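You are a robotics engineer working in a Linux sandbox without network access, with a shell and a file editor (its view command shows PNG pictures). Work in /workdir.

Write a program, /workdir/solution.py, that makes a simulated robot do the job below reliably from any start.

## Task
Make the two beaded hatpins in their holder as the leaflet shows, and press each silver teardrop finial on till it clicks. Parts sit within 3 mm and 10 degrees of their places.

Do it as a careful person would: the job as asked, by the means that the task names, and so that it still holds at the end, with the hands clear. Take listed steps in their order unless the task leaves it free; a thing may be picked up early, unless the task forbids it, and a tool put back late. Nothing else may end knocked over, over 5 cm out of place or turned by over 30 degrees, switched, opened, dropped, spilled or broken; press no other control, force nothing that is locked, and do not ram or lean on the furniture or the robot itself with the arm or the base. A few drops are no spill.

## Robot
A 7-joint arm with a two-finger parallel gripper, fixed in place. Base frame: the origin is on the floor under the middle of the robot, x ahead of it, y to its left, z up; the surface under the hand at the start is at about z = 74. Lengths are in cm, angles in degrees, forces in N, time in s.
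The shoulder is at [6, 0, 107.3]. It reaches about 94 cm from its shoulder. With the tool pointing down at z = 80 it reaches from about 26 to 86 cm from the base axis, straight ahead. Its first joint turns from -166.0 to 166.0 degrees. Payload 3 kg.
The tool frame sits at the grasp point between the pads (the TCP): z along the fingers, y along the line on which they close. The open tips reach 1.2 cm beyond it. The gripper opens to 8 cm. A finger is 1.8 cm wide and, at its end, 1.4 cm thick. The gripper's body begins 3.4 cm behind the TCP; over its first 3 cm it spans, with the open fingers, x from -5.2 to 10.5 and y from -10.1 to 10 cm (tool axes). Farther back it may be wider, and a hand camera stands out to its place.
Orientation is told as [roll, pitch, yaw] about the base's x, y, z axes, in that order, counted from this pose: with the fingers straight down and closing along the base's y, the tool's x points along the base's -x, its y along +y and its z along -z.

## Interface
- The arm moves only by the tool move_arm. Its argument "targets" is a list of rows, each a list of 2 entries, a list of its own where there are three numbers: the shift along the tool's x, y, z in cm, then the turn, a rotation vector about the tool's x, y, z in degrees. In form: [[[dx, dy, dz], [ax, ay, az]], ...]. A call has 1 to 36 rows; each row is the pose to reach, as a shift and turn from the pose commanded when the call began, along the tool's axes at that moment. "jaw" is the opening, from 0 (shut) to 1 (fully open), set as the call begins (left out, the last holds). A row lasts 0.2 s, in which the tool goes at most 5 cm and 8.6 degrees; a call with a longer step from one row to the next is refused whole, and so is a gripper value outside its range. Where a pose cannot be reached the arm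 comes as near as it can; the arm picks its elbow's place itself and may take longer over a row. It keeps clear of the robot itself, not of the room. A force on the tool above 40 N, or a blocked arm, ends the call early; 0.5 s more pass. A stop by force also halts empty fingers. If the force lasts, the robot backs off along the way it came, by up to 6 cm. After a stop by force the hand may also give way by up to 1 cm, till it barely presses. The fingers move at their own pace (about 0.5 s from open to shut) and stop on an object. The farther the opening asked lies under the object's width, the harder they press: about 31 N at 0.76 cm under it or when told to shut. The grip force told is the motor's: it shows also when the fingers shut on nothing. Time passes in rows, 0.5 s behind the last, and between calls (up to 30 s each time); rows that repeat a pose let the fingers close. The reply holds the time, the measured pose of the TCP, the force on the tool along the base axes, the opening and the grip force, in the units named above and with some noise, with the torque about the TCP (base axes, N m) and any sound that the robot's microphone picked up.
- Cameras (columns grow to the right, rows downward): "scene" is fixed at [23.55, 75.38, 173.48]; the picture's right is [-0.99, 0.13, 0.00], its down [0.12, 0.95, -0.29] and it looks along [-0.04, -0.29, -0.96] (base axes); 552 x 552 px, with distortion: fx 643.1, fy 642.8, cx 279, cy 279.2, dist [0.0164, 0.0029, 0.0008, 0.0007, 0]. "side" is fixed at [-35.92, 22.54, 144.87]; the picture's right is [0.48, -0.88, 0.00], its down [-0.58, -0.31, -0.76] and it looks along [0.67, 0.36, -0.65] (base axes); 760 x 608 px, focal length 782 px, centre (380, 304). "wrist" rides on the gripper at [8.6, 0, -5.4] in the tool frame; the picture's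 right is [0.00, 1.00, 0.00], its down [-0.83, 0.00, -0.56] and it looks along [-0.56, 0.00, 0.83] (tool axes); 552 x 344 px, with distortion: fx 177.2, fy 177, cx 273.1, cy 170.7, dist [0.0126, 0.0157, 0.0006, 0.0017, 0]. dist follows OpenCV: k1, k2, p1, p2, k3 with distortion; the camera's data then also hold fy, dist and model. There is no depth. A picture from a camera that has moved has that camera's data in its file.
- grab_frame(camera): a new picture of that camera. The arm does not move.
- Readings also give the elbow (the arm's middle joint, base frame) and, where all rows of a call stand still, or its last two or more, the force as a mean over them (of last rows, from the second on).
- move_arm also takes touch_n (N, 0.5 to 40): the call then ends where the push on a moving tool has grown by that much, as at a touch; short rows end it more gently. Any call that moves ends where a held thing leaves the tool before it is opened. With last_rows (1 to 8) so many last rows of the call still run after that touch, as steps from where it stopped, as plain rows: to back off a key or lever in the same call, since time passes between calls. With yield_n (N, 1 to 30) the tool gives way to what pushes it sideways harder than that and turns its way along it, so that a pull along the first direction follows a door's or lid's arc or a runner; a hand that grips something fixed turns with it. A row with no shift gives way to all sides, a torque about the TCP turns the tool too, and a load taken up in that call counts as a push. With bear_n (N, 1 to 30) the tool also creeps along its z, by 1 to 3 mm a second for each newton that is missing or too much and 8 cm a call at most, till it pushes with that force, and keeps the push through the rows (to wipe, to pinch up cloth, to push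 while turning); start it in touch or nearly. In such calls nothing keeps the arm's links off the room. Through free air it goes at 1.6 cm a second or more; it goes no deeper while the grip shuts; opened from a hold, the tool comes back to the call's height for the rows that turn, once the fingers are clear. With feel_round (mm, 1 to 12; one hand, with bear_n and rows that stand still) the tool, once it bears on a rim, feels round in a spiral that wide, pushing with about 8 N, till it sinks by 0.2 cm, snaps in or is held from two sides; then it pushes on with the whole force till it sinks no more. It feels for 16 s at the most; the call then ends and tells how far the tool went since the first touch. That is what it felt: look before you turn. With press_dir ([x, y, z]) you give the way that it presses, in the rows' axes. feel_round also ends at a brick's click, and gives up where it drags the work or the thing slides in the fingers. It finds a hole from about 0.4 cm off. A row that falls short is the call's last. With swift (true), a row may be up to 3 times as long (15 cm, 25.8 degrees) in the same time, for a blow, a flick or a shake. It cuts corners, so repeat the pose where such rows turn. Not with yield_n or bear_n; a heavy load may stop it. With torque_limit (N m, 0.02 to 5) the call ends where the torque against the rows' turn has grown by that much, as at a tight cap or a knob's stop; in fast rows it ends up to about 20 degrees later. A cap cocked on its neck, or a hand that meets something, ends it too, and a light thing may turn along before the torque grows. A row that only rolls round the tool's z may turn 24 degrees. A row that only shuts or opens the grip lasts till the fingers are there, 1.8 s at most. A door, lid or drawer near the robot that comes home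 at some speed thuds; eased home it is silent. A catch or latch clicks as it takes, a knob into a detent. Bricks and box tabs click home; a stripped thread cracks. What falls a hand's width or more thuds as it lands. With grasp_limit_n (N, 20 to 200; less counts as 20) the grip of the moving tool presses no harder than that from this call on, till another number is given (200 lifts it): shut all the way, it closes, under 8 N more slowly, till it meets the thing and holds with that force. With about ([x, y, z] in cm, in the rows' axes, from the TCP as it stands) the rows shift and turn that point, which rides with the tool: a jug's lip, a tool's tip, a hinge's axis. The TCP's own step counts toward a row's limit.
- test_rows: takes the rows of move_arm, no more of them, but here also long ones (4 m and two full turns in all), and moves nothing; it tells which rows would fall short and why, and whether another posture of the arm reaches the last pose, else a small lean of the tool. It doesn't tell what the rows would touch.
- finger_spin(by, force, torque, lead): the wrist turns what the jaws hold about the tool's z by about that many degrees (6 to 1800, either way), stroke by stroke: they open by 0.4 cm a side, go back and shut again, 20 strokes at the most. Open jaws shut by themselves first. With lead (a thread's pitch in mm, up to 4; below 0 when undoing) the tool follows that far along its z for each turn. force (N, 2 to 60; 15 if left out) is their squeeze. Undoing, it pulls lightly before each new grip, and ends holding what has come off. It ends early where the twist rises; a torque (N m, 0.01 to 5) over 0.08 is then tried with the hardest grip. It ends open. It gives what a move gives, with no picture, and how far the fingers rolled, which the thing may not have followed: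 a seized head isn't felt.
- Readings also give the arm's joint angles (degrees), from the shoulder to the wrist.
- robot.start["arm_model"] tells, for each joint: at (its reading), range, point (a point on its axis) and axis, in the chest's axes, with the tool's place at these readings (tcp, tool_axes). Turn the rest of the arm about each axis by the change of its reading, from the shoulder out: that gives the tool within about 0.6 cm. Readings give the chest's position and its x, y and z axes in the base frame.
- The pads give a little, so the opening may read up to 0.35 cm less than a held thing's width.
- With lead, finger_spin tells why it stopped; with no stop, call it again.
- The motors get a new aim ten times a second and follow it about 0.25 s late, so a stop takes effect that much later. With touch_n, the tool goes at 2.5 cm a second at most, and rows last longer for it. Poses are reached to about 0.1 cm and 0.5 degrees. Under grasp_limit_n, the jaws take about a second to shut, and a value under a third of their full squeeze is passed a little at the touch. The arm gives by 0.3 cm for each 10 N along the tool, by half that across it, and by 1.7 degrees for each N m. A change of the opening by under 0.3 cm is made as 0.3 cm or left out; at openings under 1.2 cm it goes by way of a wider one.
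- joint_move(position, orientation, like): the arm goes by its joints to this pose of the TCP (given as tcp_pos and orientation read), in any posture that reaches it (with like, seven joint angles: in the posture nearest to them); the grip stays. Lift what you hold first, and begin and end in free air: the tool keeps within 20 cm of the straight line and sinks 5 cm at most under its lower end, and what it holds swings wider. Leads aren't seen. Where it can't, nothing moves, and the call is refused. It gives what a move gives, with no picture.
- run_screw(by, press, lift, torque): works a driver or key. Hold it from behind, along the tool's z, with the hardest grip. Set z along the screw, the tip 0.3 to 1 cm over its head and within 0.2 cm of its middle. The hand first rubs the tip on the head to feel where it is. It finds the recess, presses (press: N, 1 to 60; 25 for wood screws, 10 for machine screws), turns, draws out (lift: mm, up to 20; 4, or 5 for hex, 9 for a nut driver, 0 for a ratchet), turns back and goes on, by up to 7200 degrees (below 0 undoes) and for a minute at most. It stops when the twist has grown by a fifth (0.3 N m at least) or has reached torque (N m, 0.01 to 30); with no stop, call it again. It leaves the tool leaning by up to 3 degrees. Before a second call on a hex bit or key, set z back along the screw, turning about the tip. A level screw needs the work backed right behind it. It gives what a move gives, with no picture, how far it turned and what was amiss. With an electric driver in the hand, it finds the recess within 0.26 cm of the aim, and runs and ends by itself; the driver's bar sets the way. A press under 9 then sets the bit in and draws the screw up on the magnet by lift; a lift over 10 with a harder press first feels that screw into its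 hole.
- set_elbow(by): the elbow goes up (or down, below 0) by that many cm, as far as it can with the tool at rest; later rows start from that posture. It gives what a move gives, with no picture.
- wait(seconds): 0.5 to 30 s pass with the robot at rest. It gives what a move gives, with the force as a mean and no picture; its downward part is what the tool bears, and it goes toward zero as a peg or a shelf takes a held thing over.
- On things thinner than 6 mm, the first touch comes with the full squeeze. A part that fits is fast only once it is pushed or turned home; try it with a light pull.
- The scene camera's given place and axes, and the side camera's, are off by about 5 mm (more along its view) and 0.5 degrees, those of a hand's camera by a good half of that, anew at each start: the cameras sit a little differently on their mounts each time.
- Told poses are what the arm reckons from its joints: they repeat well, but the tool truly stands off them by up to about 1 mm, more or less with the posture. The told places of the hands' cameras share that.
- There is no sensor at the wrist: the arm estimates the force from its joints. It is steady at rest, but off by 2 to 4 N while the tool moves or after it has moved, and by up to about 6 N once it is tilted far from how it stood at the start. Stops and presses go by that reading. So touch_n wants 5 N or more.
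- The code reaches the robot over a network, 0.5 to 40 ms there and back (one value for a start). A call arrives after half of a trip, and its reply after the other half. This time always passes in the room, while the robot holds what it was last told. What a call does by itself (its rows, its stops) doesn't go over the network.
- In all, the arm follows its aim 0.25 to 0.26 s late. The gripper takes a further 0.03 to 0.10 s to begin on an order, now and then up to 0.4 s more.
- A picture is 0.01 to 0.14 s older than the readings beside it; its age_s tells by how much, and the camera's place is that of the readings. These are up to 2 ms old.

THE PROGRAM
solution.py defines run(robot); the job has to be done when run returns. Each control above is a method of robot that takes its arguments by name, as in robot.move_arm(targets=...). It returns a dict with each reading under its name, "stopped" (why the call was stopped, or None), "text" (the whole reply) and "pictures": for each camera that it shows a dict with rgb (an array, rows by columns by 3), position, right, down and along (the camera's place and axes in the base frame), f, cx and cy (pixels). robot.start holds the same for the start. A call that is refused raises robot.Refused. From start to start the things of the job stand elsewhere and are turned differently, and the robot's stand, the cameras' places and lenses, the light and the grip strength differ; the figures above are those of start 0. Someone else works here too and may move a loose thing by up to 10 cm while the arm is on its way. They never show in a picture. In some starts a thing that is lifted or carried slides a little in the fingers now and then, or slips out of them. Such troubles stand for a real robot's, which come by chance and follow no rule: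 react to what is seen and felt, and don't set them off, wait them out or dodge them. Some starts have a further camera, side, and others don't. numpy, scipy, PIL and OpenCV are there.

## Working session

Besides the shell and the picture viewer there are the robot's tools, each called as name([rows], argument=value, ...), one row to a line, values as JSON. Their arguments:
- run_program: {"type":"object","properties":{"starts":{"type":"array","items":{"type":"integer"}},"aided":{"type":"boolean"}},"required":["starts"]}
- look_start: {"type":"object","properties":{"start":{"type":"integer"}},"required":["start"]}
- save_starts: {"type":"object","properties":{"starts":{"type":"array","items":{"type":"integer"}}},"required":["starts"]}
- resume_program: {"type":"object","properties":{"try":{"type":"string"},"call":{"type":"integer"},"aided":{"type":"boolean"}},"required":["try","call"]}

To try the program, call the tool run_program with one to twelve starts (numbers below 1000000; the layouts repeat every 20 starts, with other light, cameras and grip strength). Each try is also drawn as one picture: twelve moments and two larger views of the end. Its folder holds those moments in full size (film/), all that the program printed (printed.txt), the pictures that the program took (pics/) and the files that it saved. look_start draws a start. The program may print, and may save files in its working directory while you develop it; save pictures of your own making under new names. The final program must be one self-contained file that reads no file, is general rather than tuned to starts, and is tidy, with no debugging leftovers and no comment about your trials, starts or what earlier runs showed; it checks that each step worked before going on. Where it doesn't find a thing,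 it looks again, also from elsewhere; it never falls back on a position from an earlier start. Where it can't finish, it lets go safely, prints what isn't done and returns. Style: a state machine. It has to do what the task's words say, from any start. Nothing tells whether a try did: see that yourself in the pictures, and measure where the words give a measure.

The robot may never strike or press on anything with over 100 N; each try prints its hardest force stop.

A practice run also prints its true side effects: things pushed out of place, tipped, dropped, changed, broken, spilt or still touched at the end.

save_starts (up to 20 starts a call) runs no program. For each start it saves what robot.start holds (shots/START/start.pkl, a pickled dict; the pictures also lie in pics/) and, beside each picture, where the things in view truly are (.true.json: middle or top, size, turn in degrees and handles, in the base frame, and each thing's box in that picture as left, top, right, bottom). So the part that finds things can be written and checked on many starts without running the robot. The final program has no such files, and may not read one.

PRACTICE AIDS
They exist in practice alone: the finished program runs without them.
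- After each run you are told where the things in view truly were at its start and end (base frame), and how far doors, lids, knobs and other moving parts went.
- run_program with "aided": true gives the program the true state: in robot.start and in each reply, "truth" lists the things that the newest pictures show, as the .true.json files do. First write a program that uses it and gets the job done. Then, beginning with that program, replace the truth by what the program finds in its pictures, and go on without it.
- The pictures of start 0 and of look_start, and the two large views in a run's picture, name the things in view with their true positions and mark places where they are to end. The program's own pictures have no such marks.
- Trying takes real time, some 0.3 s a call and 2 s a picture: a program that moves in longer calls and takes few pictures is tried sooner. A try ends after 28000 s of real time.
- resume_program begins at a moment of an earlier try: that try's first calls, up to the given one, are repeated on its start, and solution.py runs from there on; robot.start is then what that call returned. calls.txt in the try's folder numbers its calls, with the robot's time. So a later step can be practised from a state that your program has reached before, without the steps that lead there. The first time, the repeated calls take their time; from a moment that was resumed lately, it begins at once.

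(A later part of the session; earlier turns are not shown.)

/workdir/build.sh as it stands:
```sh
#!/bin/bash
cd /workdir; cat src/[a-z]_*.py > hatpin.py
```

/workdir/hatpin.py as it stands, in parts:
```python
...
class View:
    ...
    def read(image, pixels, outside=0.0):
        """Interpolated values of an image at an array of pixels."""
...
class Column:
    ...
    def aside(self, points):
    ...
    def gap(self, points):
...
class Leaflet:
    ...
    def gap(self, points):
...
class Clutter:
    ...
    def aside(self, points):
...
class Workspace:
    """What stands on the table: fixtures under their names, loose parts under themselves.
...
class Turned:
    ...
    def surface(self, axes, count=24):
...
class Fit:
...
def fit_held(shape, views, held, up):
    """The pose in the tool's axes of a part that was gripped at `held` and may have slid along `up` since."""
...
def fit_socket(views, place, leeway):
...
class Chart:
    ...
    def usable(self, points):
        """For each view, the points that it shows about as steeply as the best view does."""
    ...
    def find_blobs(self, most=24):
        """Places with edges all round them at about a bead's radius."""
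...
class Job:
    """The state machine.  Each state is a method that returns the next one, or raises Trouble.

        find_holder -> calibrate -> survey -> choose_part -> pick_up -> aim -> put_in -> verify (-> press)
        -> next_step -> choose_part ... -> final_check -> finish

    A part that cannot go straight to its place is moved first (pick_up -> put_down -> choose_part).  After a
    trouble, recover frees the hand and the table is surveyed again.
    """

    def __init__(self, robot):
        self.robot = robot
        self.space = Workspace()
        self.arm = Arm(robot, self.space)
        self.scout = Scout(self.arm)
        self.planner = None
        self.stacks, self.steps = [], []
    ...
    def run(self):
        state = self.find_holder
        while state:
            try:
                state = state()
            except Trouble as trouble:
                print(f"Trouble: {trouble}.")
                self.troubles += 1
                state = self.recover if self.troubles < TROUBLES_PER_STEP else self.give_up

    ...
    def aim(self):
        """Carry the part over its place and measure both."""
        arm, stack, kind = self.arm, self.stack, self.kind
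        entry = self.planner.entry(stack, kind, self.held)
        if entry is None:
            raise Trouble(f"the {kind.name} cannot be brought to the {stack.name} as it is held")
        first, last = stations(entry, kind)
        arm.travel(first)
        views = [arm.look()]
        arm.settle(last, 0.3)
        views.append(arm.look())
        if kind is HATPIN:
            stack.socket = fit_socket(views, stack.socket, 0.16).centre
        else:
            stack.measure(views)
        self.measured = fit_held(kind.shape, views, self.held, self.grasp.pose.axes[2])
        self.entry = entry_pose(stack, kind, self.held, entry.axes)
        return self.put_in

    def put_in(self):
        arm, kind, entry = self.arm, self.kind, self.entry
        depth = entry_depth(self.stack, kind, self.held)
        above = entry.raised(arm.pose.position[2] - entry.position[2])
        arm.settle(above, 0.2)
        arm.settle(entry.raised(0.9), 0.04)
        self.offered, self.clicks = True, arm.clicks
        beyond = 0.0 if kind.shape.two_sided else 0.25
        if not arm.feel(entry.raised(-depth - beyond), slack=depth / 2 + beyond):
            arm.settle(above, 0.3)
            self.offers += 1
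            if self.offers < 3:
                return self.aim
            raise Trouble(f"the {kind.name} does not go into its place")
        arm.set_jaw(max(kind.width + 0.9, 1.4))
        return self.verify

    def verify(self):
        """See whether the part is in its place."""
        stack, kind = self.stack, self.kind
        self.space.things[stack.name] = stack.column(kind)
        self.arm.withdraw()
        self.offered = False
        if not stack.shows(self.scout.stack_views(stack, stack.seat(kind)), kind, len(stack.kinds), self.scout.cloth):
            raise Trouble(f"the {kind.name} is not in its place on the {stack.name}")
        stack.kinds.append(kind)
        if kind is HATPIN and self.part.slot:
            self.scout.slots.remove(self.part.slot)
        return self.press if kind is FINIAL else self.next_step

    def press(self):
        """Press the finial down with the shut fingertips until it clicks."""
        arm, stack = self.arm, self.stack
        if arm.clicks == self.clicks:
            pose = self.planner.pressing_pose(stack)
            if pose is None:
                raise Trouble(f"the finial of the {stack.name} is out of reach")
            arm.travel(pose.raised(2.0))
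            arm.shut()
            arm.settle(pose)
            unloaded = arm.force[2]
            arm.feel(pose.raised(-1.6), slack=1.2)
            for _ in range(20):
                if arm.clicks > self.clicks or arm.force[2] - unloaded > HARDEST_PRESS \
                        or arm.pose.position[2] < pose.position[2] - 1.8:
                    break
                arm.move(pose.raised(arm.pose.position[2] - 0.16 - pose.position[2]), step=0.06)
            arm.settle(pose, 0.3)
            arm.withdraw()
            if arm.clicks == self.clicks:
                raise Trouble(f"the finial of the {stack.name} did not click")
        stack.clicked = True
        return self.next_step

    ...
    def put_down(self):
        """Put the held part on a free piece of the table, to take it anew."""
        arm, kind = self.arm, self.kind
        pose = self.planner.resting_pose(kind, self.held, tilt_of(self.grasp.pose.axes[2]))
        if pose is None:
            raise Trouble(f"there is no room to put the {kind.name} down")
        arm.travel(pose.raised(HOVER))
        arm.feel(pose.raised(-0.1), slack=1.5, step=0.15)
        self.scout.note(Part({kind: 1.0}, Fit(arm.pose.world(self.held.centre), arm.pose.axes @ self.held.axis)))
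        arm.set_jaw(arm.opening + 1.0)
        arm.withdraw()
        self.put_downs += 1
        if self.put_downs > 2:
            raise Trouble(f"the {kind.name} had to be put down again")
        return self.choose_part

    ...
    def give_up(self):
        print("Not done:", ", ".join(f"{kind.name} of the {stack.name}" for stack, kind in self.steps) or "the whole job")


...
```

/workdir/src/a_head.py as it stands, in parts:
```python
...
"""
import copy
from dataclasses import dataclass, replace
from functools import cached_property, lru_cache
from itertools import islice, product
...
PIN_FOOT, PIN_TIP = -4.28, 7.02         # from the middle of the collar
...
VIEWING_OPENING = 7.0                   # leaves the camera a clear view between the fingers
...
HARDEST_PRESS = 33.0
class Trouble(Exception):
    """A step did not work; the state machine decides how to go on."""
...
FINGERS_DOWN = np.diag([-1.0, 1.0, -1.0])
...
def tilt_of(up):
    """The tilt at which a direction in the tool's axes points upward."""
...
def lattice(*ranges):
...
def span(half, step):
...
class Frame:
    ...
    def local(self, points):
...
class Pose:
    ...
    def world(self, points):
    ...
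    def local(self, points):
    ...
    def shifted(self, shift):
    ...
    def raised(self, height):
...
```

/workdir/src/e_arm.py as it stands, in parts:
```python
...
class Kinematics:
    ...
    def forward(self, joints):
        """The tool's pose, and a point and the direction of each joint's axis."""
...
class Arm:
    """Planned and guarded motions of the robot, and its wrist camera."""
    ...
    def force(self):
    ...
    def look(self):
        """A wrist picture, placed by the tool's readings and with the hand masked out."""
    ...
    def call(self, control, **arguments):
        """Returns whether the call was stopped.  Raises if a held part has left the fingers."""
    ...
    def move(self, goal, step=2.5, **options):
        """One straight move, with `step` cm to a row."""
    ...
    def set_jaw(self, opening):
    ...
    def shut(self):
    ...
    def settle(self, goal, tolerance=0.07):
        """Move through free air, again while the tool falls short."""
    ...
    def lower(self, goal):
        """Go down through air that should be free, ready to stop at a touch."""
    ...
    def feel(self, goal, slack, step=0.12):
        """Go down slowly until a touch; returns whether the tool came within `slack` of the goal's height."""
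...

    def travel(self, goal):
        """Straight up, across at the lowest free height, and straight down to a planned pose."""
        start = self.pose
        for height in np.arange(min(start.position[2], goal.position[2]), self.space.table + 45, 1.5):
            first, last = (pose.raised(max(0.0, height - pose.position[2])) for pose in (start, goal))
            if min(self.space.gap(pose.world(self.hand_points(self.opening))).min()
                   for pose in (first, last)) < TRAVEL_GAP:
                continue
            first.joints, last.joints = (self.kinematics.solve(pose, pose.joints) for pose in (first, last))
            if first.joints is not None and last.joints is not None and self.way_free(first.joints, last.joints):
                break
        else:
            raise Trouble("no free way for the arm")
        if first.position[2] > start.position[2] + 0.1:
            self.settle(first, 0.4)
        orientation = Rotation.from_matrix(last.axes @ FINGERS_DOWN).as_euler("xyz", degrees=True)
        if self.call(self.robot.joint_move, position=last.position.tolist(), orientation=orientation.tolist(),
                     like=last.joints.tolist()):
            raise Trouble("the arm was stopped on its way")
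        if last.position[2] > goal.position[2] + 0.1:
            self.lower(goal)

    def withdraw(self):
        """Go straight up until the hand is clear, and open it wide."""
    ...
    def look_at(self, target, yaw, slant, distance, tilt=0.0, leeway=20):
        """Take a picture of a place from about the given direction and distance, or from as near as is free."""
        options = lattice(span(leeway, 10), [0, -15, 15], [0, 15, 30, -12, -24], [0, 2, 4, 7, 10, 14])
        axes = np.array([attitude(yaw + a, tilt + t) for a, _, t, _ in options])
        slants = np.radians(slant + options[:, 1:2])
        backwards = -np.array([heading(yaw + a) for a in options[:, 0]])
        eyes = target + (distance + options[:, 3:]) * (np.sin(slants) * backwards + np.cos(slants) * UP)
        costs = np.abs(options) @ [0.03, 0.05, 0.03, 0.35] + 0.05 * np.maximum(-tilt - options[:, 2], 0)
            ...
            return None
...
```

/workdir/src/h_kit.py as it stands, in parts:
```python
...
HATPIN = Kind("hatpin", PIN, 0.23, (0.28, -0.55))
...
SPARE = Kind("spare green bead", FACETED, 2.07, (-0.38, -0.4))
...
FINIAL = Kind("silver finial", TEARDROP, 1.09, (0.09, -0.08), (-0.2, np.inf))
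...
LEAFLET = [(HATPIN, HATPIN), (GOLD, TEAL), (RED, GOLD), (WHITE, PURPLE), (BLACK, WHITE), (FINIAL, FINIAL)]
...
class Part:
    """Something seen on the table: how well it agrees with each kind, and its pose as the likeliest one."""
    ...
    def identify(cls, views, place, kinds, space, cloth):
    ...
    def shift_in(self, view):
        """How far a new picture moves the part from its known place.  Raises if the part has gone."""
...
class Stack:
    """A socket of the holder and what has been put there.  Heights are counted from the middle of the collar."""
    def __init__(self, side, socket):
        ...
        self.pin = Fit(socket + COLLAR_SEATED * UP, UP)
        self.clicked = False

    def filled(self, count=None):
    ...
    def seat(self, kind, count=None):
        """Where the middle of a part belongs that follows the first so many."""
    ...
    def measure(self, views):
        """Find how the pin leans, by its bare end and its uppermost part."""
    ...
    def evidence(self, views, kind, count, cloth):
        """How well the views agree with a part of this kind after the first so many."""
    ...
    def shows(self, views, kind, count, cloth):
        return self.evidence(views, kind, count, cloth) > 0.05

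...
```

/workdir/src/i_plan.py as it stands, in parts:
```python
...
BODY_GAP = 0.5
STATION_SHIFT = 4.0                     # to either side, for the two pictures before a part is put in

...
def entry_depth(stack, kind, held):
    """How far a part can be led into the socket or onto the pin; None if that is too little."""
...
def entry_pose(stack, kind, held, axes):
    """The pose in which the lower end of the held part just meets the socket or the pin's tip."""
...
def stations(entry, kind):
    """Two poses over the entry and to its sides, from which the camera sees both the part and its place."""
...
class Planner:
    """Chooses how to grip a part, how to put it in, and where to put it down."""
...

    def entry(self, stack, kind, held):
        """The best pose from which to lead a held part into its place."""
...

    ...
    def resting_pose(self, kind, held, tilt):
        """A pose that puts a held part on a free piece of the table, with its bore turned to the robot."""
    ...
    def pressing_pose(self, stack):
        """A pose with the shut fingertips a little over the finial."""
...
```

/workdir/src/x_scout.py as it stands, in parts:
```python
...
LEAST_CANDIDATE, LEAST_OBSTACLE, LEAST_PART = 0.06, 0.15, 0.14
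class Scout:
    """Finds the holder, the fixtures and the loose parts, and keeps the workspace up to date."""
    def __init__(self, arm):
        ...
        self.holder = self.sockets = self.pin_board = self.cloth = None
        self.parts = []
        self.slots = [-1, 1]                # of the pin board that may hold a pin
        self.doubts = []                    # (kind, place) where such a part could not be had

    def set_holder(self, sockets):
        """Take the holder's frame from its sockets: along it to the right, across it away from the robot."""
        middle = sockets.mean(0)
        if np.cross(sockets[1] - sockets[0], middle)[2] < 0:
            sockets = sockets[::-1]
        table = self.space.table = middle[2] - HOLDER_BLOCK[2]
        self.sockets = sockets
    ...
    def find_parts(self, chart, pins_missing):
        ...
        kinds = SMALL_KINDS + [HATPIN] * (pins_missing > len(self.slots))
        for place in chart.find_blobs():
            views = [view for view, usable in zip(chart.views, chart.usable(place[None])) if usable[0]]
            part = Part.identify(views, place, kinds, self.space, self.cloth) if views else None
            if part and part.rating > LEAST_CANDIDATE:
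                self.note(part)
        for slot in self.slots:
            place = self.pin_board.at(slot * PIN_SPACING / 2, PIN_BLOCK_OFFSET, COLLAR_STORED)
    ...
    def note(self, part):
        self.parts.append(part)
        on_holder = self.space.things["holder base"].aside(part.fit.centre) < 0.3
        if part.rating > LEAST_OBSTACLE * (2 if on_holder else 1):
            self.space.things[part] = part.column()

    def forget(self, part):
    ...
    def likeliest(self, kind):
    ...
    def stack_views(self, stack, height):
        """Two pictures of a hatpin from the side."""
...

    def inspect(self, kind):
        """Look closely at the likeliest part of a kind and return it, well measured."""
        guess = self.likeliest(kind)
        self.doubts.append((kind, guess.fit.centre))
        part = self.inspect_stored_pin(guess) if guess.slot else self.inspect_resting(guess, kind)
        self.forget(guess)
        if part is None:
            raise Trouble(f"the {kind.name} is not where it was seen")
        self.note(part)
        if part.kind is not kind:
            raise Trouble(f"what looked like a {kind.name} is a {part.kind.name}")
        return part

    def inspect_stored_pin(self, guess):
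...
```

```bash
cd /workdir; python3 - <<'E'
def sub(path,old,new,count=1):
    s=open(path).read(); assert old in s,(path,old); open(path,'w').write(s.replace(old,new,count))
# travel in segments
sub('src/e_arm.py','''        orientation = Rotation.from_matrix(last.axes @ FINGERS_DOWN).as_euler("xyz", degrees=True)
        if self.call(self.robot.joint_move, position=last.position.tolist(), orientation=orientation.tolist(),
                     like=last.joints.tolist()):
            raise Trouble("the arm was stopped on its way")
''','''        self.swing(first.joints, last)
''')
sub('src/e_arm.py','''    def travel(self, goal):''','''    def swing(self, joints, goal):
        """Go straight by the joints from a posture to a planned pose, in legs along which the tool strays little."""
        start, middle = (self.kinematics.forward(angles)[0] for angles in (joints, (joints + goal.joints) / 2))
        stray = middle.position - (start.position + goal.position) / 2
        if np.linalg.norm(stray) > 6 or stray[2] < -1.5 or np.abs(goal.joints - joints)[:6].max() > 70:
            self.swing(joints, middle)
            self.swing(middle.joints, goal)
            return
        orientation = Rotation.from_matrix(goal.axes @ FINGERS_DOWN).as_euler("xyz", degrees=True)
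        if self.call(self.robot.joint_move, position=goal.position.tolist(), orientation=orientation.tolist(),
                     like=goal.joints.tolist()):
            raise Trouble("the arm was stopped on its way")

    def travel(self, goal):''')
# scout
sub('src/x_scout.py','''        for place in chart.find_blobs():
            views = [view for view, usable in zip(chart.views, chart.usable(place[None])) if usable[0]]
            part = Part.identify(views, place, kinds, self.space, self.cloth) if views else None
            if part and part.rating > LEAST_CANDIDATE:
                self.note(part)
''','''        parts = []
        for place in chart.find_blobs():
            views = [view for view, usable in zip(chart.views, chart.usable(place[None])) if usable[0]]
            parts += [Part.identify(views, place, kinds, self.space, self.cloth)] if views else []
        for part in sorted(parts, key=lambda part: -part.rating):
            if self.space.things["holder base"].aside(part.fit.centre) < 0.3:
                part.ratings = {kind: rating - 0.1 for kind, rating in part.ratings.items()}
            if part.rating > LEAST_CANDIDATE and self.space.gap(part.fit.centre, ["pegs"]) > 0.15:
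                self.note(part)
''')
sub('src/x_scout.py','''        self.parts.append(part)
        on_holder = self.space.things["holder base"].aside(part.fit.centre) < 0.3
        if part.rating > LEAST_OBSTACLE * (2 if on_holder else 1):
            self.space.things[part] = part.column()
''','''        """Enter a part, in the stead of any poorer sighting in the same place."""
        column = part.column()
        for other in list(self.parts):
            if other.rating < part.rating and not other.slot and column.gap(other.fit.centre) < 0.3:
                self.forget(other)
        self.parts.append(part)
        if part.rating > LEAST_OBSTACLE:
            self.space.things[part] = column
''')
sub('src/x_scout.py','''    def inspect(self, kind):
        """Look closely at the likeliest part of a kind and return it, well measured."""
        guess = self.likeliest(kind)
        self.doubts''','''    def inspect(self, guess, kind):
        """Look closely at what may be a part of this kind; returns what it is, well measured, or None."""
        self.doubts''')
sub('src/x_scout.py','''        if part is None:
            raise Trouble(f"the {kind.name} is not where it was seen")
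        self.note(part)
        if part.kind is not kind:
            raise Trouble(f"what looked like a {kind.name} is a {part.kind.name}")
        return part
''','''        if part:
            self.note(part)
        return part
''')
sub('src/h_kit.py','''        return self.evidence(views, kind, count, cloth) > 0.05''','''        return self.evidence(views, kind, count, cloth) > 0.11''')
sub('src/i_plan.py','''    def entry(self, stack, kind, held):''','''    def hemmed_in_later(self, part, stacks):
        """Whether the finished hatpins would leave too little room to take a part."""
        things = self.space.things
        self.space.things = {name: thing for name, thing in things.items() if isinstance(name, str)}
        self.space.things.update({stack.name: replace(stack.column(FINIAL), radius=1.9) for stack in stacks})
        try:
            return self.grasp(part) is None
        finally:
            self.space.things = things

    def entry(self, stack, kind, held):''')
E
cat > src/y_job.py <<'E'


# ---------------------------------------------------------------------------------------------- the job

TROUBLES_PER_STEP = 9
HOVER = 3.0                             # over a part before the fingers go down
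HAND_REACH = 16.0                       # parts farther from the sockets are not hemmed in by the hatpins


class Job:
    """The state machine.  Each state is a method that returns the next one, or raises Trouble.

        find_holder -> calibrate -> survey -> clear -> choose_part -> pick_up -> aim -> put_in -> verify (-> press)
        -> next_step -> choose_part ... -> final_check -> finish

    A part that cannot go straight to its place is moved first (pick_up -> put_down).  After a trouble, recover
    frees the hand and the table is surveyed again; after too many, give_up lets go and tells what is left.
    """

    def __init__(self, robot):
        self.robot = robot
        self.space = Workspace()
        self.arm = Arm(robot, self.space)
        self.scout = Scout(self.arm)
        self.planner = None
        self.stacks, self.steps = [], []
        self.part = self.grasp = self.held = self.entry = None
        self.direct = False                 # the grasp lets the part go straight to its place
        self.offered = False                # the part has been at its place, so it may have stayed there
        self.cleared = []                   # places of parts that need no clearing away
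        self.troubles = self.surveys = self.put_downs = self.offers = self.clicks = 0

    def run(self):
        state = self.find_holder
        while state:
            try:
                state = state()
            except Trouble as trouble:
                print(f"Trouble: {trouble}.")
                self.troubles += 1
                state = self.recover if self.troubles < TROUBLES_PER_STEP else self.give_up

    @property
    def stack(self):
        return self.steps[0][0]

    @property
    def kind(self):
        return self.steps[0][1]

    # Getting to know the table.

    def find_holder(self):
        self.scout.find_holder(self.robot.start["pictures"])
        return self.calibrate

    def calibrate(self):
        self.scout.calibrate()
        self.planner = Planner(self.arm, self.scout.holder)
        self.stacks = [Stack(side, socket) for side, socket in zip(("left", "right"), self.scout.sockets)]
        self.steps = [step for kinds in LEAFLET for step in zip(self.stacks, kinds)]
        return self.survey

    def survey(self):
        self.surveys += 1
        self.scout.survey(self.surveys - 1, sum(not stack.kinds for stack in self.stacks))
        return self.clear

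    def clear(self):
        """While a pin is still to be set, move away any part that the hatpins would hem in."""
        for guess in self.scout.parts if self.kind is HATPIN else []:
            place = guess.fit.centre
            if guess.kind in (HATPIN, SPARE) or guess.rating < LEAST_PART \
                    or min(np.linalg.norm(place - stack.socket) for stack in self.stacks) > HAND_REACH \
                    or any(np.linalg.norm(place - other) < 1.0 for other in self.cleared):
                continue
            if guess.ratings.get(FINIAL, -1) < guess.rating - 0.1 and not self.planner.hemmed_in_later(guess, self.stacks):
                self.cleared.append(place)
                continue
            self.part, self.direct = self.scout.inspect(guess, guess.kind), False
            if self.part and self.part.kind is not SPARE and self.planner.hemmed_in_later(self.part, self.stacks):
                self.grasp = self.planner.grasp(self.part)
                if self.grasp:
                    return self.pick_up
            self.cleared.append(place)
            return self.survey if self.part is None and guess.rating > 2 * LEAST_PART else self.clear
        return self.choose_part

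    # One part.

    def choose_part(self):
        """Look closely at the next part and plan how to grip it."""
        kind = self.kind
        self.part = self.scout.inspect(self.scout.likeliest(kind), kind)
        if self.part is None or self.part.kind is not kind:
            raise Trouble(f"the {kind.name} is not where it seemed to be")
        self.grasp = self.planner.grasp(self.part, self.stack)
        self.direct = self.grasp is not None
        self.grasp = self.grasp or self.planner.grasp(self.part)
        if self.grasp is None:
            raise Trouble(f"the fingers cannot get at the {kind.name}")
        return self.pick_up

    def pick_up(self):
        arm, grasp, part = self.arm, self.grasp, self.part
        arm.travel(grasp.pose.raised(HOVER), grasp.opening)
        if not part.slot:
            grasp.pose = grasp.pose.shifted(part.shift_in(arm.look()))
        arm.settle(grasp.pose.raised(HOVER))
        arm.lower(grasp.pose.raised(1.2))
        if not arm.feel(grasp.pose, slack=0.15, step=0.2):
            raise Trouble(f"the fingers met something beside the {part.kind.name}")
        arm.shut()
        least, most = (grasp.width - 0.3, grasp.width + 0.3) if self.direct else (0.0, grasp.opening - 0.3)
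        if not max(least, 0.1) < arm.opening < most:
            arm.set_jaw(grasp.opening)
            raise Trouble(f"the fingers did not close on the {part.kind.name}")
        self.scout.forget(part)
        self.hold(Fit(arm.pose.local(grasp.pose.world(grasp.held.centre)) * [1, 0, 1], grasp.held.axis))
        self.offers = 0
        return self.aim if self.direct else self.put_down

    def hold(self, held):
        self.held, self.arm.grip = held, self.arm.opening
        self.arm.load = held.centre + self.part.kind.shape.surface(held.axis[None], 8)[0]

    def aim(self):
        """Carry the part over its place and measure both."""
        arm, stack, kind = self.arm, self.stack, self.kind
        entry = self.planner.entry(stack, kind, self.held)
        if entry is None:
            raise Trouble(f"the {kind.name} cannot be brought to the {stack.name} as it is held")
        first, last = stations(entry, kind)
        arm.travel(first)
        views = [arm.look()]
        arm.settle(last, 0.3)
        views.append(arm.look())
        if kind is HATPIN:
            stack.socket = fit_socket(views, stack.socket, 0.16).centre
        else:
            stack.measure(views)
        self.measured = fit_held(kind.shape, views, self.held, self.grasp.pose.axes[2])
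        if np.linalg.norm(self.measured.centre - self.held.centre) > 0.2:
            self.hold(self.measured)
            if entry_depth(stack, kind, self.held) is None:
                raise Trouble(f"the {kind.name} has slid in the fingers")
        self.entry = entry_pose(stack, kind, self.held, entry.axes)
        return self.put_in

    def put_in(self):
        """Lead the part into the socket or onto the pin, and let go only if it went in."""
        arm, kind, entry = self.arm, self.kind, self.entry
        depth = entry_depth(self.stack, kind, self.held)
        above = entry.raised(arm.pose.position[2] - entry.position[2])
        arm.settle(above, 0.2)
        arm.settle(entry.raised(0.9), 0.04)
        self.offered, self.clicks = True, arm.clicks
        beyond = 0.0 if kind.shape.two_sided else 0.25
        if not arm.feel(entry.raised(-depth - beyond), slack=depth / 2 + beyond):
            arm.settle(above, 0.3)
            self.offered = False
            self.offers += 1
            if self.offers < 3:
                return self.aim
            raise Trouble(f"the {kind.name} does not go into its place")
        arm.set_jaw(max(kind.width + 0.9, 1.4))
        return self.verify

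    def verify(self):
        """See whether the part is in its place."""
        stack, kind = self.stack, self.kind
        self.space.things[stack.name] = stack.column(kind)
        self.arm.withdraw()
        self.offered = False
        if not stack.shows(self.scout.stack_views(stack, stack.seat(kind)), kind, len(stack.kinds), self.scout.cloth):
            raise Trouble(f"the {kind.name} is not in its place on the {stack.name}")
        stack.kinds.append(kind)
        if self.part.slot:
            self.scout.slots.remove(self.part.slot)
        return self.press if kind is FINIAL else self.next_step

    def press(self):
        """Press the finial down with the shut fingertips until it clicks."""
        arm, stack = self.arm, self.stack
        if arm.clicks > self.clicks:
            return self.next_step
        pose = self.planner.pressing_pose(stack)
        if pose is None:
            raise Trouble(f"the finial of the {stack.name} is out of reach")
        arm.travel(pose.raised(2.0), 0.0)
        arm.settle(pose)
        unloaded = arm.force[2]
        arm.feel(pose.raised(-1.6), slack=1.2)
        for _ in range(20):
            sunk = pose.position[2] - arm.pose.position[2]
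            if arm.clicks > self.clicks or arm.force[2] - unloaded > HARDEST_PRESS or sunk > 1.7:
                break
            arm.move(pose.raised(-sunk - 0.16), step=0.06)
        arm.settle(pose, 0.3)
        arm.withdraw()
        if arm.clicks == self.clicks:
            stack.kinds.pop()
            self.offered = True
            raise Trouble(f"the finial of the {stack.name} did not click")
        return self.next_step

    def next_step(self):
        self.steps.pop(0)
        self.troubles = self.put_downs = 0
        self.scout.doubts.clear()
        self.cleared.clear() if self.steps and self.kind is not HATPIN else None
        return self.clear if self.steps else self.final_check

    def put_down(self):
        """Put the held part on a free piece of the table, to take it anew."""
        arm, kind = self.arm, self.part.kind
        pose = self.planner.resting_pose(kind, self.held, tilt_of(self.grasp.pose.axes[2]))
        if pose is None:
            raise Trouble(f"there is no room to put the {kind.name} down")
        arm.travel(pose.raised(HOVER))
        arm.feel(pose.raised(-0.1), slack=1.5, step=0.15)
        self.scout.note(Part({kind: 1.0}, Fit(arm.pose.world(self.held.centre), arm.pose.axes @ self.held.axis)))
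        self.cleared.append(arm.pose.world(self.held.centre))
        arm.set_jaw(arm.opening + 1.0)
        arm.withdraw()
        self.put_downs += kind is self.kind
        if self.put_downs > 3:
            raise Trouble(f"the {kind.name} had to be put down again")
        return self.clear

    # Troubles and the end.

    def recover(self):
        if self.arm.grip is not None:
            return self.put_down
        if self.offered:
            return self.verify
        self.arm.withdraw()
        if not self.stacks:
            return self.find_holder
        return self.survey if self.steps else self.final_check

    def final_check(self):
        """Look at each hatpin as a whole."""
        for stack in self.stacks:
            views = self.scout.stack_views(stack, PIN_TIP - 2)
            for count, kind in list(enumerate(stack.kinds))[1:]:
                if not stack.shows(views, kind, count, self.scout.cloth):
                    print(f"Not confirmed: the {kind.name} of the {stack.name}.")
        return self.finish

    def finish(self):
        self.arm.withdraw()
        print("Both hatpins are made, and both finials have clicked.")

    def give_up(self):
        """Let go of what is held where it rests on something, leave the hand clear and tell what is left."""
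        arm = self.arm
        with suppress(Trouble):
            if arm.grip is not None:
                self.put_down()
        with suppress(Trouble):
            if arm.grip is not None:
                arm.feel(arm.pose.raised(self.space.table - arm.pose.position[2]), slack=np.inf)
                arm.set_jaw(arm.opening + 1.0)
            arm.withdraw()
        left = [f"{kind.name} of the {stack.name}" for stack, kind in self.steps]
        print("Not done:", ", ".join(left) or ("the last look at the hatpins" if self.stacks else "all of the job"))


def run(robot):
    Job(robot).run()
E
python3 - <<'E'
def sub(path,old,new,count=1):
    s=open(path).read(); assert old in s,(path,old); open(path,'w').write(s.replace(old,new,count))
sub('src/y_job.py','''        self.cleared.clear() if self.steps and self.kind is not HATPIN else None
''','''        self.cleared.clear()
''')
sub('src/a_head.py','import copy\n','import copy\nfrom contextlib import suppress\n')
sub('src/h_kit.py','        self.clicked = False\n','')
sub('src/e_arm.py','''    def travel(self, goal):
        """Straight up, across at the lowest free height, and straight down to a planned pose."""
''','''    def travel(self, goal, opening=None):
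        """Straight up, across at the lowest free height, and straight down to a planned pose."""
        if opening is not None:
            self.set_jaw(opening)
''')
sub('src/e_arm.py','''        options = lattice(span(leeway''','''        if self.opening < VIEWING_OPENING - 0.5:
            self.withdraw()
        options = lattice(span(leeway''')
E
./build.sh; python3 -c "import hatpin"
```

```text
(no output)
```

run_program(starts=[1,2,3,5,6,7,8,12], aided=true)

```text
start 1: the program ran to its end; ended at 1037 s after 656 calls; force stops 0; side effects: none; picture: runs/012_start1/film.png
truly, at the start (base frame, cm): hatpin middle [47.3, 57.5, 80.8], turned 99.0 degrees; fluted bead middle [28.6, 41.5, 74.4], turned -2.0 degrees; faceted bead middle [3.2, 70.8, 75.0], turned 65.0 degrees; glass pearl middle [23.8, 37.0, 74.7], turned -114.0 degrees; barrel bead middle [24.8, 62.1, 74.8], turned -67.0 degrees; hatpin middle [52.9, 58.5, 80.8], turned 99.0 degrees; barrel bead middle [36.0, 35.8, 74.8], turned 141.0 degrees; fluted bead middle [15.8, 37.3, 74.4], turned -177.0 degrees; faceted bead middle [41.7, 41.0, 75.0], turned -37.0 degrees; glass pearl middle [30.7, 61.8, 74.7], turned -136.0 degrees; teardrop finial middle [52.6, 48.0, 75.4], turned -173.0 degrees; teardrop finial middle [41.0, 59.5, 74.6], turned 14.0 degrees; spare green bead middle [4.5, 51.5, 75.8], turned 90.0 degrees; bead board middle [9.5, 52.0, 74.6], turned 0.0 degrees; bluebell charm middle [-5.5, 54.7, 75.4], turned 0.0 degrees; acorn nut middle [-3.7, 45.2, 75.7], turned 90.0 degrees
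truly, at the end (base frame, cm): hatpin middle [25.9, 53.5, 81.4], turned 135.0 degrees; fluted bead middle [25.9, 53.4, 80.9], turned 28.0 degrees; faceted bead middle [25.9, 53.5, 82.4], turned 146.0 degrees; glass pearl middle [33.1, 53.5, 85.7], turned -86.0 degrees; barrel bead middle [25.9, 53.4, 85.6], turned -47.0 degrees; hatpin middle [33.1, 53.5, 81.4], turned 89.0 degrees; barrel bead middle [33.0, 53.4, 81.3], turned 177.0 degrees; fluted bead middle [33.1, 53.5, 82.5], turned -160.0 degrees; faceted bead middle [33.1, 53.4, 84.0], turned 4.0 degrees; glass pearl middle [25.9, 53.5, 84.1], turned -85.0 degrees; teardrop finial middle [33.1, 53.5, 87.4], turned -63.0 degrees; teardrop finial middle [25.9, 53.5, 87.4], turned 147.0 degrees; hatpin holder middle [29.5, 53.5, 76.8], turned 0.0 degrees; pin board middle [50.7, 54.6, 75.8], turned 9.0 degrees; hatpin leaflet middle [29.6, 75.9, 87.3], turned 0.0 degrees; bead board middle [9.5, 52.0, 74.6], turned 0.0 degrees
Trouble: the silver finial is not where it seemed to be.
Trouble: the silver finial has gone from its place.
Trouble: the silver finial is not where it seemed to be.
Trouble: the silver finial is not where it seemed to be.
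Trouble: the silver finial has gone from its place.
Trouble: no silver finial is to be seen.
Not confirmed: the gold fluted bead of the left hatpin.
Not confirmed: the red faceted bead of the left hatpin.
Not confirmed: the gold fluted bead of the right hatpin.
Both hatpins are made, and both finials have clicked.
cpu 91 pics 174

start 2: the program ran to its end; ended at 827 s after 532 calls; force stops 0; side effects: none; picture: runs/012_start2/film.png
truly, at the start (base frame, cm): hatpin middle [38.9, 69.7, 80.8], turned 90.0 degrees; fluted bead middle [-8.5, 46.3, 74.4], turned 8.0 degrees; faceted bead middle [19.7, 48.5, 75.0], turned -118.0 degrees; glass pearl middle [-1.3, 66.9, 75.5], turned -6.0 degrees; barrel bead middle [6.9, 74.3, 74.8], turned -56.0 degrees; hatpin middle [44.5, 69.7, 80.8], turned 90.0 degrees; barrel bead middle [10.8, 57.0, 74.8], turned -90.0 degrees; fluted bead middle [15.8, 72.2, 74.4], turned -14.0 degrees; faceted bead middle [18.2, 54.5, 75.0], turned 29.0 degrees; glass pearl middle [5.0, 68.3, 75.5], turned -86.0 degrees; teardrop finial middle [27.9, 43.6, 74.6], turned -6.0 degrees; teardrop finial middle [37.8, 53.0, 74.6], turned 31.0 degrees; hatpin holder middle [19.5, 63.5, 76.8], turned 0.0 degrees; pin board middle [41.8, 66.3, 75.8], turned 0.0 degrees
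truly, at the end (base frame, cm): hatpin middle [15.9, 63.5, 81.4], turned 127.0 degrees; fluted bead middle [23.0, 63.5, 82.5], turned -12.0 degrees; faceted bead middle [15.9, 63.6, 82.4], turned -65.0 degrees; glass pearl middle [15.9, 63.5, 84.1], turned -96.0 degrees; barrel bead middle [15.8, 63.5, 85.6], turned -80.0 degrees; hatpin middle [23.1, 63.5, 81.4], turned 157.0 degrees; barrel bead middle [23.0, 63.5, 81.3], turned -90.0 degrees; fluted bead middle [15.9, 63.5, 80.9], turned -4.0 degrees; faceted bead middle [23.1, 63.5, 84.0], turned 67.0 degrees; glass pearl middle [23.1, 63.5, 85.7], turned -72.0 degrees; teardrop finial middle [15.9, 63.5, 87.4], turned -78.0 degrees; teardrop finial middle [23.1, 63.5, 87.4], turned -54.0 degrees; hatpin holder middle [19.5, 63.5, 76.8], turned 0.0 degrees; pin board middle [41.7, 66.3, 75.8], turned 0.0 degrees; hatpin leaflet middle [14.4, 86.9, 87.3], turned 0.0 degrees; bead board middle [-0.5, 62.0, 74.6], turned 0.0 degrees
Trouble: the glass pearl has gone from its place.
Not confirmed: the gold fluted bead of the left hatpin.
Not confirmed: the gold fluted bead of the right hatpin.
Not confirmed: the purple faceted bead of the right hatpin.
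Both hatpins are made, and both finials have clicked.
cpu 49 pics 127

start 3: the program ran to its end; ended at 895 s after 563 calls; force stops 0; side effects: none; picture: runs/012_start3/film.png
truly, at the start (base frame, cm): hatpin middle [37.7, 64.2, 80.8], turned 86.0 degrees; fluted bead middle [13.4, 59.2, 74.4], turned 151.0 degrees; faceted bead middle [17.9, 59.9, 75.0], turned 25.0 degrees; glass pearl middle [27.8, 76.4, 74.7], turned 76.0 degrees; barrel bead middle [-8.2, 71.6, 74.8], turned 92.0 degrees; hatpin middle [43.3, 63.8, 80.8], turned 86.0 degrees; barrel bead middle [18.6, 55.2, 74.8], turned -22.0 degrees; fluted bead middle [-1.6, 61.7, 75.2], turned -51.0 degrees; faceted bead middle [4.9, 71.2, 75.0], turned -47.0 degrees; glass pearl middle [20.5, 51.6, 74.7], turned -157.0 degrees; teardrop finial middle [40.1, 72.0, 74.6], turned 5.0 degrees; teardrop finial middle [33.8, 72.0, 74.6], turned 74.0 degrees; bead board middle [0.0, 56.6, 74.6], turned -2.0 degrees; spare green bead middle [-5.0, 56.3, 75.8], turned 88.0 degrees; hatpin holder middle [19.5, 68.5, 76.8], turned 0.0 degrees; acorn nut middle [-13.7, 54.0, 75.7], turned 90.0 degrees
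truly, at the end (base frame, cm): hatpin middle [15.9, 68.5, 81.4], turned 125.0 degrees; fluted bead middle [15.8, 68.6, 80.9], turned 159.0 degrees; faceted bead middle [15.9, 68.5, 82.4], turned 40.0 degrees; glass pearl middle [15.8, 68.5, 84.1], turned 148.0 degrees; barrel bead middle [15.8, 68.5, 85.6], turned 23.0 degrees; hatpin middle [23.1, 68.5, 81.4], turned 86.0 degrees; barrel bead middle [23.1, 68.4, 81.3], turned -9.0 degrees; fluted bead middle [23.1, 68.4, 82.5], turned -108.0 degrees; faceted bead middle [23.1, 68.5, 84.0], turned -100.0 degrees; glass pearl middle [23.1, 68.5, 85.7], turned -137.0 degrees; teardrop finial middle [23.1, 68.5, 87.4], turned -87.0 degrees; teardrop finial middle [15.9, 68.5, 87.4], turned -141.0 degrees; hatpin holder middle [19.5, 68.5, 76.8], turned 0.0 degrees; pin board middle [40.2, 60.7, 75.8], turned -4.0 degrees; hatpin leaflet middle [25.3, 91.8, 87.3], turned 0.0 degrees; bead board middle [0.0, 56.6, 74.6], turned -2.0 degrees
/workdir/hatpin.py:665: UserWarning: Gimbal lock detected. Setting third angle to zero since it is not possible to uniquely determine all angles.
  self.swing(first.joints, last)
Not confirmed: the gold fluted bead of the left hatpin.
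Not confirmed: the teal barrel bead of the right hatpin.
Not confirmed: the gold fluted bead of the right hatpin.
Both hatpins are made, and both finials have clicked.
cpu 50 pics 130

start 5: the program ran to its end; ended at 830 s after 510 calls; force stops 0; side effects: none; picture: runs/012_start5/film.png
truly, at the start (base frame, cm): hatpin middle [52.0, 18.7, 80.8], turned 58.0 degrees; fluted bead middle [21.7, 50.4, 74.4], turned 104.0 degrees; faceted bead middle [49.7, 44.5, 75.0], turned -134.0 degrees; glass pearl middle [36.1, 48.0, 75.5], turned 112.0 degrees; barrel bead middle [36.3, 35.6, 74.8], turned 70.0 degrees; hatpin middle [56.8, 15.8, 80.8], turned 58.0 degrees; barrel bead middle [30.0, 34.2, 74.8], turned 95.0 degrees; fluted bead middle [38.3, 19.0, 74.4], turned 0.0 degrees; faceted bead middle [41.6, 55.9, 75.0], turned 144.0 degrees; glass pearl middle [18.0, 35.7, 74.7], turned 21.0 degrees; teardrop finial middle [61.5, 10.3, 74.6], turned 157.0 degrees; teardrop finial middle [54.5, 20.1, 75.4], turned 168.0 degrees; acorn nut middle [14.4, 47.9, 75.7], turned 45.0 degrees; acorn nut middle [18.7, 52.3, 75.7], turned 45.0 degrees; acorn nut middle [14.0, 52.6, 75.7], turned 45.0 degrees; acorn nut middle [18.4, 57.0, 75.7], turned 45.0 degrees
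truly, at the end (base frame, cm): hatpin middle [50.6, 32.1, 81.4], turned 51.0 degrees; fluted bead middle [45.6, 37.3, 80.9], turned 23.0 degrees; faceted bead middle [45.6, 37.3, 82.4], turned -122.0 degrees; glass pearl middle [50.6, 32.1, 85.7], turned 103.0 degrees; barrel bead middle [45.6, 37.2, 85.6], turned 66.0 degrees; hatpin middle [45.6, 37.2, 81.4], turned 81.0 degrees; barrel bead middle [50.6, 32.0, 81.3], turned 86.0 degrees; fluted bead middle [50.6, 32.1, 82.5], turned 20.0 degrees; faceted bead middle [50.6, 32.0, 84.0], turned 159.0 degrees; glass pearl middle [45.6, 37.2, 84.1], turned -4.0 degrees; teardrop finial middle [45.6, 37.2, 87.6], turned 130.0 degrees; teardrop finial middle [53.8, 20.3, 75.4], turned 129.0 degrees; hatpin holder middle [48.1, 34.6, 76.8], turned -45.0 degrees; bead board middle [32.9, 47.7, 74.6], turned -45.0 degrees; hatpin leaflet middle [69.6, 43.4, 87.3], turned -44.0 degrees; spare green bead middle [29.0, 50.9, 75.8], turned 45.0 degrees
Trouble: the part slipped out of the fingers.
Trouble: the part slipped out of the fingers.
Trouble: no free way for the arm.
Trouble: no free way for the arm.
Trouble: no free way for the arm.
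Trouble: no free way for the arm.
Trouble: no free way for the arm.
Trouble: no free way for the arm.
Trouble: no free way for the arm.
Trouble: no free way for the arm.
Trouble: no free way for the arm.
Not done: silver finial of the left hatpin, silver finial of the right hatpin
cpu 62 pics 132

start 6: the program ran to its end; ended at 1572 s after 1026 calls; force stops 0; side effects: none; picture: runs/012_start6/film.png
truly, at the start (base frame, cm): hatpin middle [42.9, 63.5, 80.8], turned 89.0 degrees; fluted bead middle [19.9, 67.3, 74.4], turned -14.0 degrees; faceted bead middle [12.7, 42.6, 75.0], turned -160.0 degrees; glass pearl middle [46.4, 41.9, 74.7], turned -124.0 degrees; barrel bead middle [-0.5, 53.4, 74.8], turned 64.0 degrees; hatpin middle [48.5, 63.4, 80.8], turned 89.0 degrees; barrel bead middle [28.2, 48.9, 74.8], turned 67.0 degrees; fluted bead middle [35.3, 66.7, 74.4], turned -168.0 degrees; faceted bead middle [6.2, 45.3, 75.0], turned 74.0 degrees; glass pearl middle [29.8, 42.2, 74.7], turned 143.0 degrees; teardrop finial middle [33.8, 44.3, 74.6], turned 35.0 degrees; teardrop finial middle [61.1, 48.4, 74.6], turned -52.0 degrees; acorn nut middle [-3.7, 44.0, 75.7], turned 90.0 degrees; acorn nut middle [-3.7, 50.2, 75.7], turned 90.0 degrees; acorn nut middle [-7.3, 47.1, 75.7], turned 90.0 degrees; acorn nut middle [-7.3, 53.3, 75.7], turned 90.0 degrees
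truly, at the end (base frame, cm): hatpin middle [25.9, 58.5, 81.4], turned 133.0 degrees; fluted bead middle [33.0, 58.5, 82.5], turned -16.0 degrees; faceted bead middle [25.9, 58.4, 82.4], turned 171.0 degrees; glass pearl middle [25.9, 58.5, 84.1], turned -91.0 degrees; barrel bead middle [25.9, 58.5, 85.6], turned 156.0 degrees; hatpin middle [33.1, 58.5, 81.4], turned 165.0 degrees; barrel bead middle [33.0, 58.5, 81.3], turned 89.0 degrees; fluted bead middle [25.9, 58.5, 80.9], turned -168.0 degrees; faceted bead middle [33.0, 58.5, 84.0], turned 39.0 degrees; glass pearl middle [33.0, 58.6, 85.7], turned 173.0 degrees; teardrop finial middle [33.8, 44.3, 74.6], turned 35.0 degrees; teardrop finial middle [25.9, 58.5, 87.4], turned -82.0 degrees; casket rim middle [-19.5, 63.5, 75.9], turned 0.0 degrees; rim board middle [-19.5, 63.5, 74.8], turned 0.0 degrees; bluebell charm middle [-5.5, 66.3, 75.4], turned 0.0 degrees; bluebell charm middle [-5.5, 59.7, 75.4], turned 0.0 degrees
Trouble: the fingers met something beside the gold fluted bead.
Trouble: the fingers met something beside the gold fluted bead.
Trouble: the gold fluted bead is not where it seemed to be.
Trouble: the fingers met something beside the teal barrel bead.
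Trouble: the fingers met something beside the teal barrel bead.
Trouble: the teal barrel bead is not where it seemed to be.
Trouble: the fingers met something beside the gold fluted bead.
Trouble: the gold fluted bead is not where it seemed to be.
Trouble: the fingers met something beside the gold fluted bead.
Trouble: the fingers met something beside the gold fluted bead.
Trouble: the fingers met something beside the glass pearl.
Trouble: the fingers met something beside the glass pearl.
Trouble: the fingers met something beside the purple faceted bead.
Trouble: the silver finial is not where it seemed to be.
Trouble: the fingers met something beside the silver finial.
Trouble: the silver finial is not where it seemed to be.
Trouble: the fingers met something beside the silver finial.
Trouble: the silver finial is not where it seemed to be.
Trouble: the silver finial is not where it seemed to be.
Trouble: the silver finial is not where it seemed to be.
Trouble: the silver finial is not where it seemed to be.
Trouble: the silver finial is not where it seemed to be.
Not done: silver finial of the right hatpin
cpu 188 pics 317

start 7: the program ran to its end; ended at 610 s after 351 calls; force stops 0; side effects: none; picture: runs/012_start7/film.png
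truly, at the start (base frame, cm): hatpin middle [44.7, 68.5, 80.8], turned 82.0 degrees; fluted bead middle [12.3, 78.1, 74.4], turned 28.0 degrees; faceted bead middle [26.0, 76.8, 75.0], turned -11.0 degrees; glass pearl middle [30.5, 57.3, 74.7], turned 54.0 degrees; barrel bead middle [22.0, 78.1, 74.8], turned 32.0 degrees; hatpin middle [50.2, 67.7, 80.8], turned 82.0 degrees; barrel bead middle [17.2, 78.6, 74.8], turned -160.0 degrees; fluted bead middle [-0.8, 72.3, 74.4], turned -32.0 degrees; faceted bead middle [1.9, 78.7, 75.0], turned 146.0 degrees; glass pearl middle [34.1, 51.6, 74.7], turned -156.0 degrees; teardrop finial middle [49.4, 76.9, 74.6], turned -6.0 degrees; teardrop finial middle [48.1, 73.3, 74.6], turned 101.0 degrees; acorn nut middle [-3.7, 54.0, 75.7], turned 90.0 degrees; hatpin holder middle [29.5, 68.5, 76.8], turned 0.0 degrees
truly, at the end (base frame, cm): hatpin middle [25.9, 68.5, 81.4], turned 116.0 degrees; fluted bead middle [25.9, 68.5, 80.9], turned 27.0 degrees; faceted bead middle [26.0, 76.8, 75.0], turned -11.0 degrees; glass pearl middle [30.5, 57.3, 74.7], turned 54.0 degrees; barrel bead middle [22.0, 78.1, 74.8], turned 32.0 degrees; hatpin middle [33.1, 68.5, 81.4], turned 136.0 degrees; barrel bead middle [33.1, 68.6, 81.3], turned -160.0 degrees; fluted bead middle [-0.8, 72.3, 74.4], turned -32.0 degrees; faceted bead middle [1.9, 78.7, 75.0], turned 146.0 degrees; glass pearl middle [34.1, 51.6, 74.7], turned -156.0 degrees; teardrop finial middle [49.4, 76.9, 74.6], turned -6.0 degrees; teardrop finial middle [48.1, 73.3, 74.6], turned 101.0 degrees; hatpin holder middle [29.5, 68.5, 76.8], turned 0.0 degrees; hatpin leaflet middle [30.8, 91.4, 87.3], turned -1.0 degrees; bead board middle [9.5, 67.0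, 74.6], turned 0.0 degrees; pin board middle [47.0, 64.7, 75.8], turned -8.0 degrees
Trouble: the fingers cannot get at the red faceted bead.
Trouble: the fingers cannot get at the red faceted bead.
Trouble: the fingers cannot get at the red faceted bead.
Trouble: the fingers cannot get at the red faceted bead.
Trouble: the fingers cannot get at the red faceted bead.
Trouble: the fingers cannot get at the red faceted bead.
Trouble: the fingers cannot get at the red faceted bead.
Trouble: the fingers cannot get at the red faceted bead.
Trouble: the fingers cannot get at the red faceted bead.
Not done: red faceted bead of the left hatpin, gold fluted bead of the right hatpin, glass pearl of the left hatpin, purple faceted bead of the right hatpin, black barrel bead of the left hatpin, glass pearl of the right hatpin, silver finial of the left hatpin, silver finial of the right hatpin
cpu 197 pics 127

start 8: the program ran to its end; ended at 774 s after 476 calls; force stops 0; side effects: none; picture: runs/012_start8/film.png
truly, at the start (base frame, cm): hatpin middle [44.9, 69.1, 80.8], turned 72.0 degrees; fluted bead middle [0.5, 56.3, 75.2], turned -74.0 degrees; faceted bead middle [-2.7, 80.1, 75.0], turned -66.0 degrees; glass pearl middle [16.0, 44.4, 74.7], turned 154.0 degrees; barrel bead middle [10.5, 73.1, 74.8], turned 73.0 degrees; hatpin middle [50.2, 67.4, 80.8], turned 72.0 degrees; barrel bead middle [21.8, 70.3, 74.8], turned 124.0 degrees; fluted bead middle [-5.1, 66.0, 74.4], turned 117.0 degrees; faceted bead middle [2.5, 50.5, 75.0], turned 64.0 degrees; glass pearl middle [17.2, 49.8, 74.7], turned 167.0 degrees; teardrop finial middle [16.0, 74.0, 74.6], turned 82.0 degrees; teardrop finial middle [22.6, 44.4, 74.6], turned 49.0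 degrees; acorn nut middle [-8.7, 49.0, 75.7], turned 90.0 degrees; spare green bead middle [-0.5, 61.5, 75.8], turned 90.0 degrees; acorn nut middle [-8.7, 55.2, 75.7], turned 90.0 degrees; bead board middle [4.5, 62.0, 74.6], turned 0.0 degrees
truly, at the end (base frame, cm): hatpin middle [20.9, 63.5, 81.4], turned 91.0 degrees; fluted bead middle [17.5, 59.8, 75.6], turned -113.0 degrees; faceted bead middle [20.9, 63.5, 82.4], turned 154.0 degrees; glass pearl middle [16.0, 44.4, 74.7], turned 154.0 degrees; barrel bead middle [10.5, 73.1, 74.8], turned 73.0 degrees; hatpin middle [28.1, 63.5, 81.4], turned 125.0 degrees; barrel bead middle [28.2, 63.5, 81.3], turned 114.0 degrees; fluted bead middle [21.0, 63.5, 80.9], turned 19.0 degrees; faceted bead middle [2.5, 50.5, 75.0], turned 64.0 degrees; glass pearl middle [17.2, 49.8, 74.7], turned 167.0 degrees; teardrop finial middle [16.0, 74.0, 74.6], turned 82.0 degrees; teardrop finial middle [22.6, 44.4, 74.6], turned 49.0 degrees; hatpin holder middle [24.5, 63.5, 76.8], turned 0.0 degrees; bead board middle [4.5, 62.0, 74.6], turned 0.0 degrees; spare green bead middle [-0.5, 61.5, 75.8], turned 90.0 degrees; acorn nut middle [-8.7, 55.2, 75.7], turned 90.0 degrees
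Trouble: the part slipped out of the fingers.
Trouble: the fingers cannot get at the gold fluted bead.
Trouble: the gold fluted bead is not where it seemed to be.
Trouble: the robot refused a move (it found no way there; nothing moved).
Trouble: the fingers cannot get at the gold fluted bead.
Trouble: the fingers cannot get at the gold fluted bead.
Trouble: the fingers cannot get at the gold fluted bead.
Trouble: the gold fluted bead is not where it seemed to be.
Trouble: the robot refused a move (it found no way there; nothing moved).
Trouble: the fingers cannot get at the gold fluted bead.
Not done: gold fluted bead of the right hatpin, glass pearl of the left hatpin, purple faceted bead of the right hatpin, black barrel bead of the left hatpin, glass pearl of the right hatpin, silver finial of the left hatpin, silver finial of the right hatpin
cpu 119 pics 152

start 12: the program ran to its end; ended at 1490 s after 971 calls; force stops 0; side effects: none; picture: runs/012_start12/film.png
truly, at the start (base frame, cm): hatpin middle [39.4, 62.3, 80.8], turned 97.0 degrees; fluted bead middle [7.0, 70.1, 75.2], turned 124.0 degrees; faceted bead middle [-1.0, 74.8, 75.0], turned -96.0 degrees; glass pearl middle [14.0, 44.0, 74.7], turned 66.0 degrees; barrel bead middle [19.7, 42.9, 74.8], turned 79.0 degrees; hatpin middle [44.9, 63.0, 80.8], turned 97.0 degrees; barrel bead middle [13.9, 53.8, 74.8], turned -105.0 degrees; fluted bead middle [-4.1, 48.9, 74.4], turned 62.0 degrees; faceted bead middle [18.5, 46.5, 75.0], turned 92.0 degrees; glass pearl middle [28.2, 54.7, 74.7], turned 179.0 degrees; teardrop finial middle [30.6, 69.6, 74.6], turned -38.0 degrees; teardrop finial middle [17.6, 51.6, 74.6], turned -176.0 degrees; pin board middle [42.7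, 59.3, 75.8], turned 7.0 degrees; hatpin holder middle [24.5, 63.5, 76.8], turned 0.0 degrees
truly, at the end (base frame, cm): hatpin middle [20.9, 63.5, 81.4], turned 131.0 degrees; fluted bead middle [20.9, 63.4, 80.9], turned 121.0 degrees; faceted bead middle [20.9, 63.5, 82.4], turned -107.0 degrees; glass pearl middle [28.1, 63.4, 85.7], turned 76.0 degrees; barrel bead middle [20.8, 63.5, 85.6], turned 90.0 degrees; hatpin middle [28.1, 63.5, 81.4], turned 87.0 degrees; barrel bead middle [28.1, 63.5, 81.3], turned 169.0 degrees; fluted bead middle [28.1, 63.4, 82.5], turned -9.0 degrees; faceted bead middle [28.1, 63.4, 84.0], turned 113.0 degrees; glass pearl middle [20.9, 63.5, 84.1], turned -179.0 degrees; teardrop finial middle [20.9, 63.5, 87.4], turned -64.0 degrees; teardrop finial middle [28.1, 63.5, 87.4], turned -53.0 degrees; hatpin holder middle [24.5, 63.5, 76.8], turned 0.0 degrees; pin board middle [42.6, 59.3, 75.8], turned 8.0 degrees; hatpin leaflet middle [33.7, 83.1, 87.3], turned -3.0 degrees; bead board middle [4.5, 62.0, 74.6], turned 0.0 degrees
Trouble: the fingers met something beside the red faceted bead.
Trouble: the fingers met something beside the purple faceted bead.
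Trouble: the fingers met something beside the purple faceted bead.
Trouble: the fingers met something beside the purple faceted bead.
Trouble: the silver finial does not go into its place.
Trouble: the silver finial does not go into its place.
Trouble: the silver finial does not go into its place.
Trouble: the silver finial does not go into its place.
Trouble: the silver finial does not go into its place.
Trouble: the silver finial had to be put down again.
Trouble: the fingers cannot get at the silver finial.
Not confirmed: the gold fluted bead of the left hatpin.
Not confirmed: the gold fluted bead of the right hatpin.
Both hatpins are made, and both finials have clicked.
cpu 100 pics 229
```

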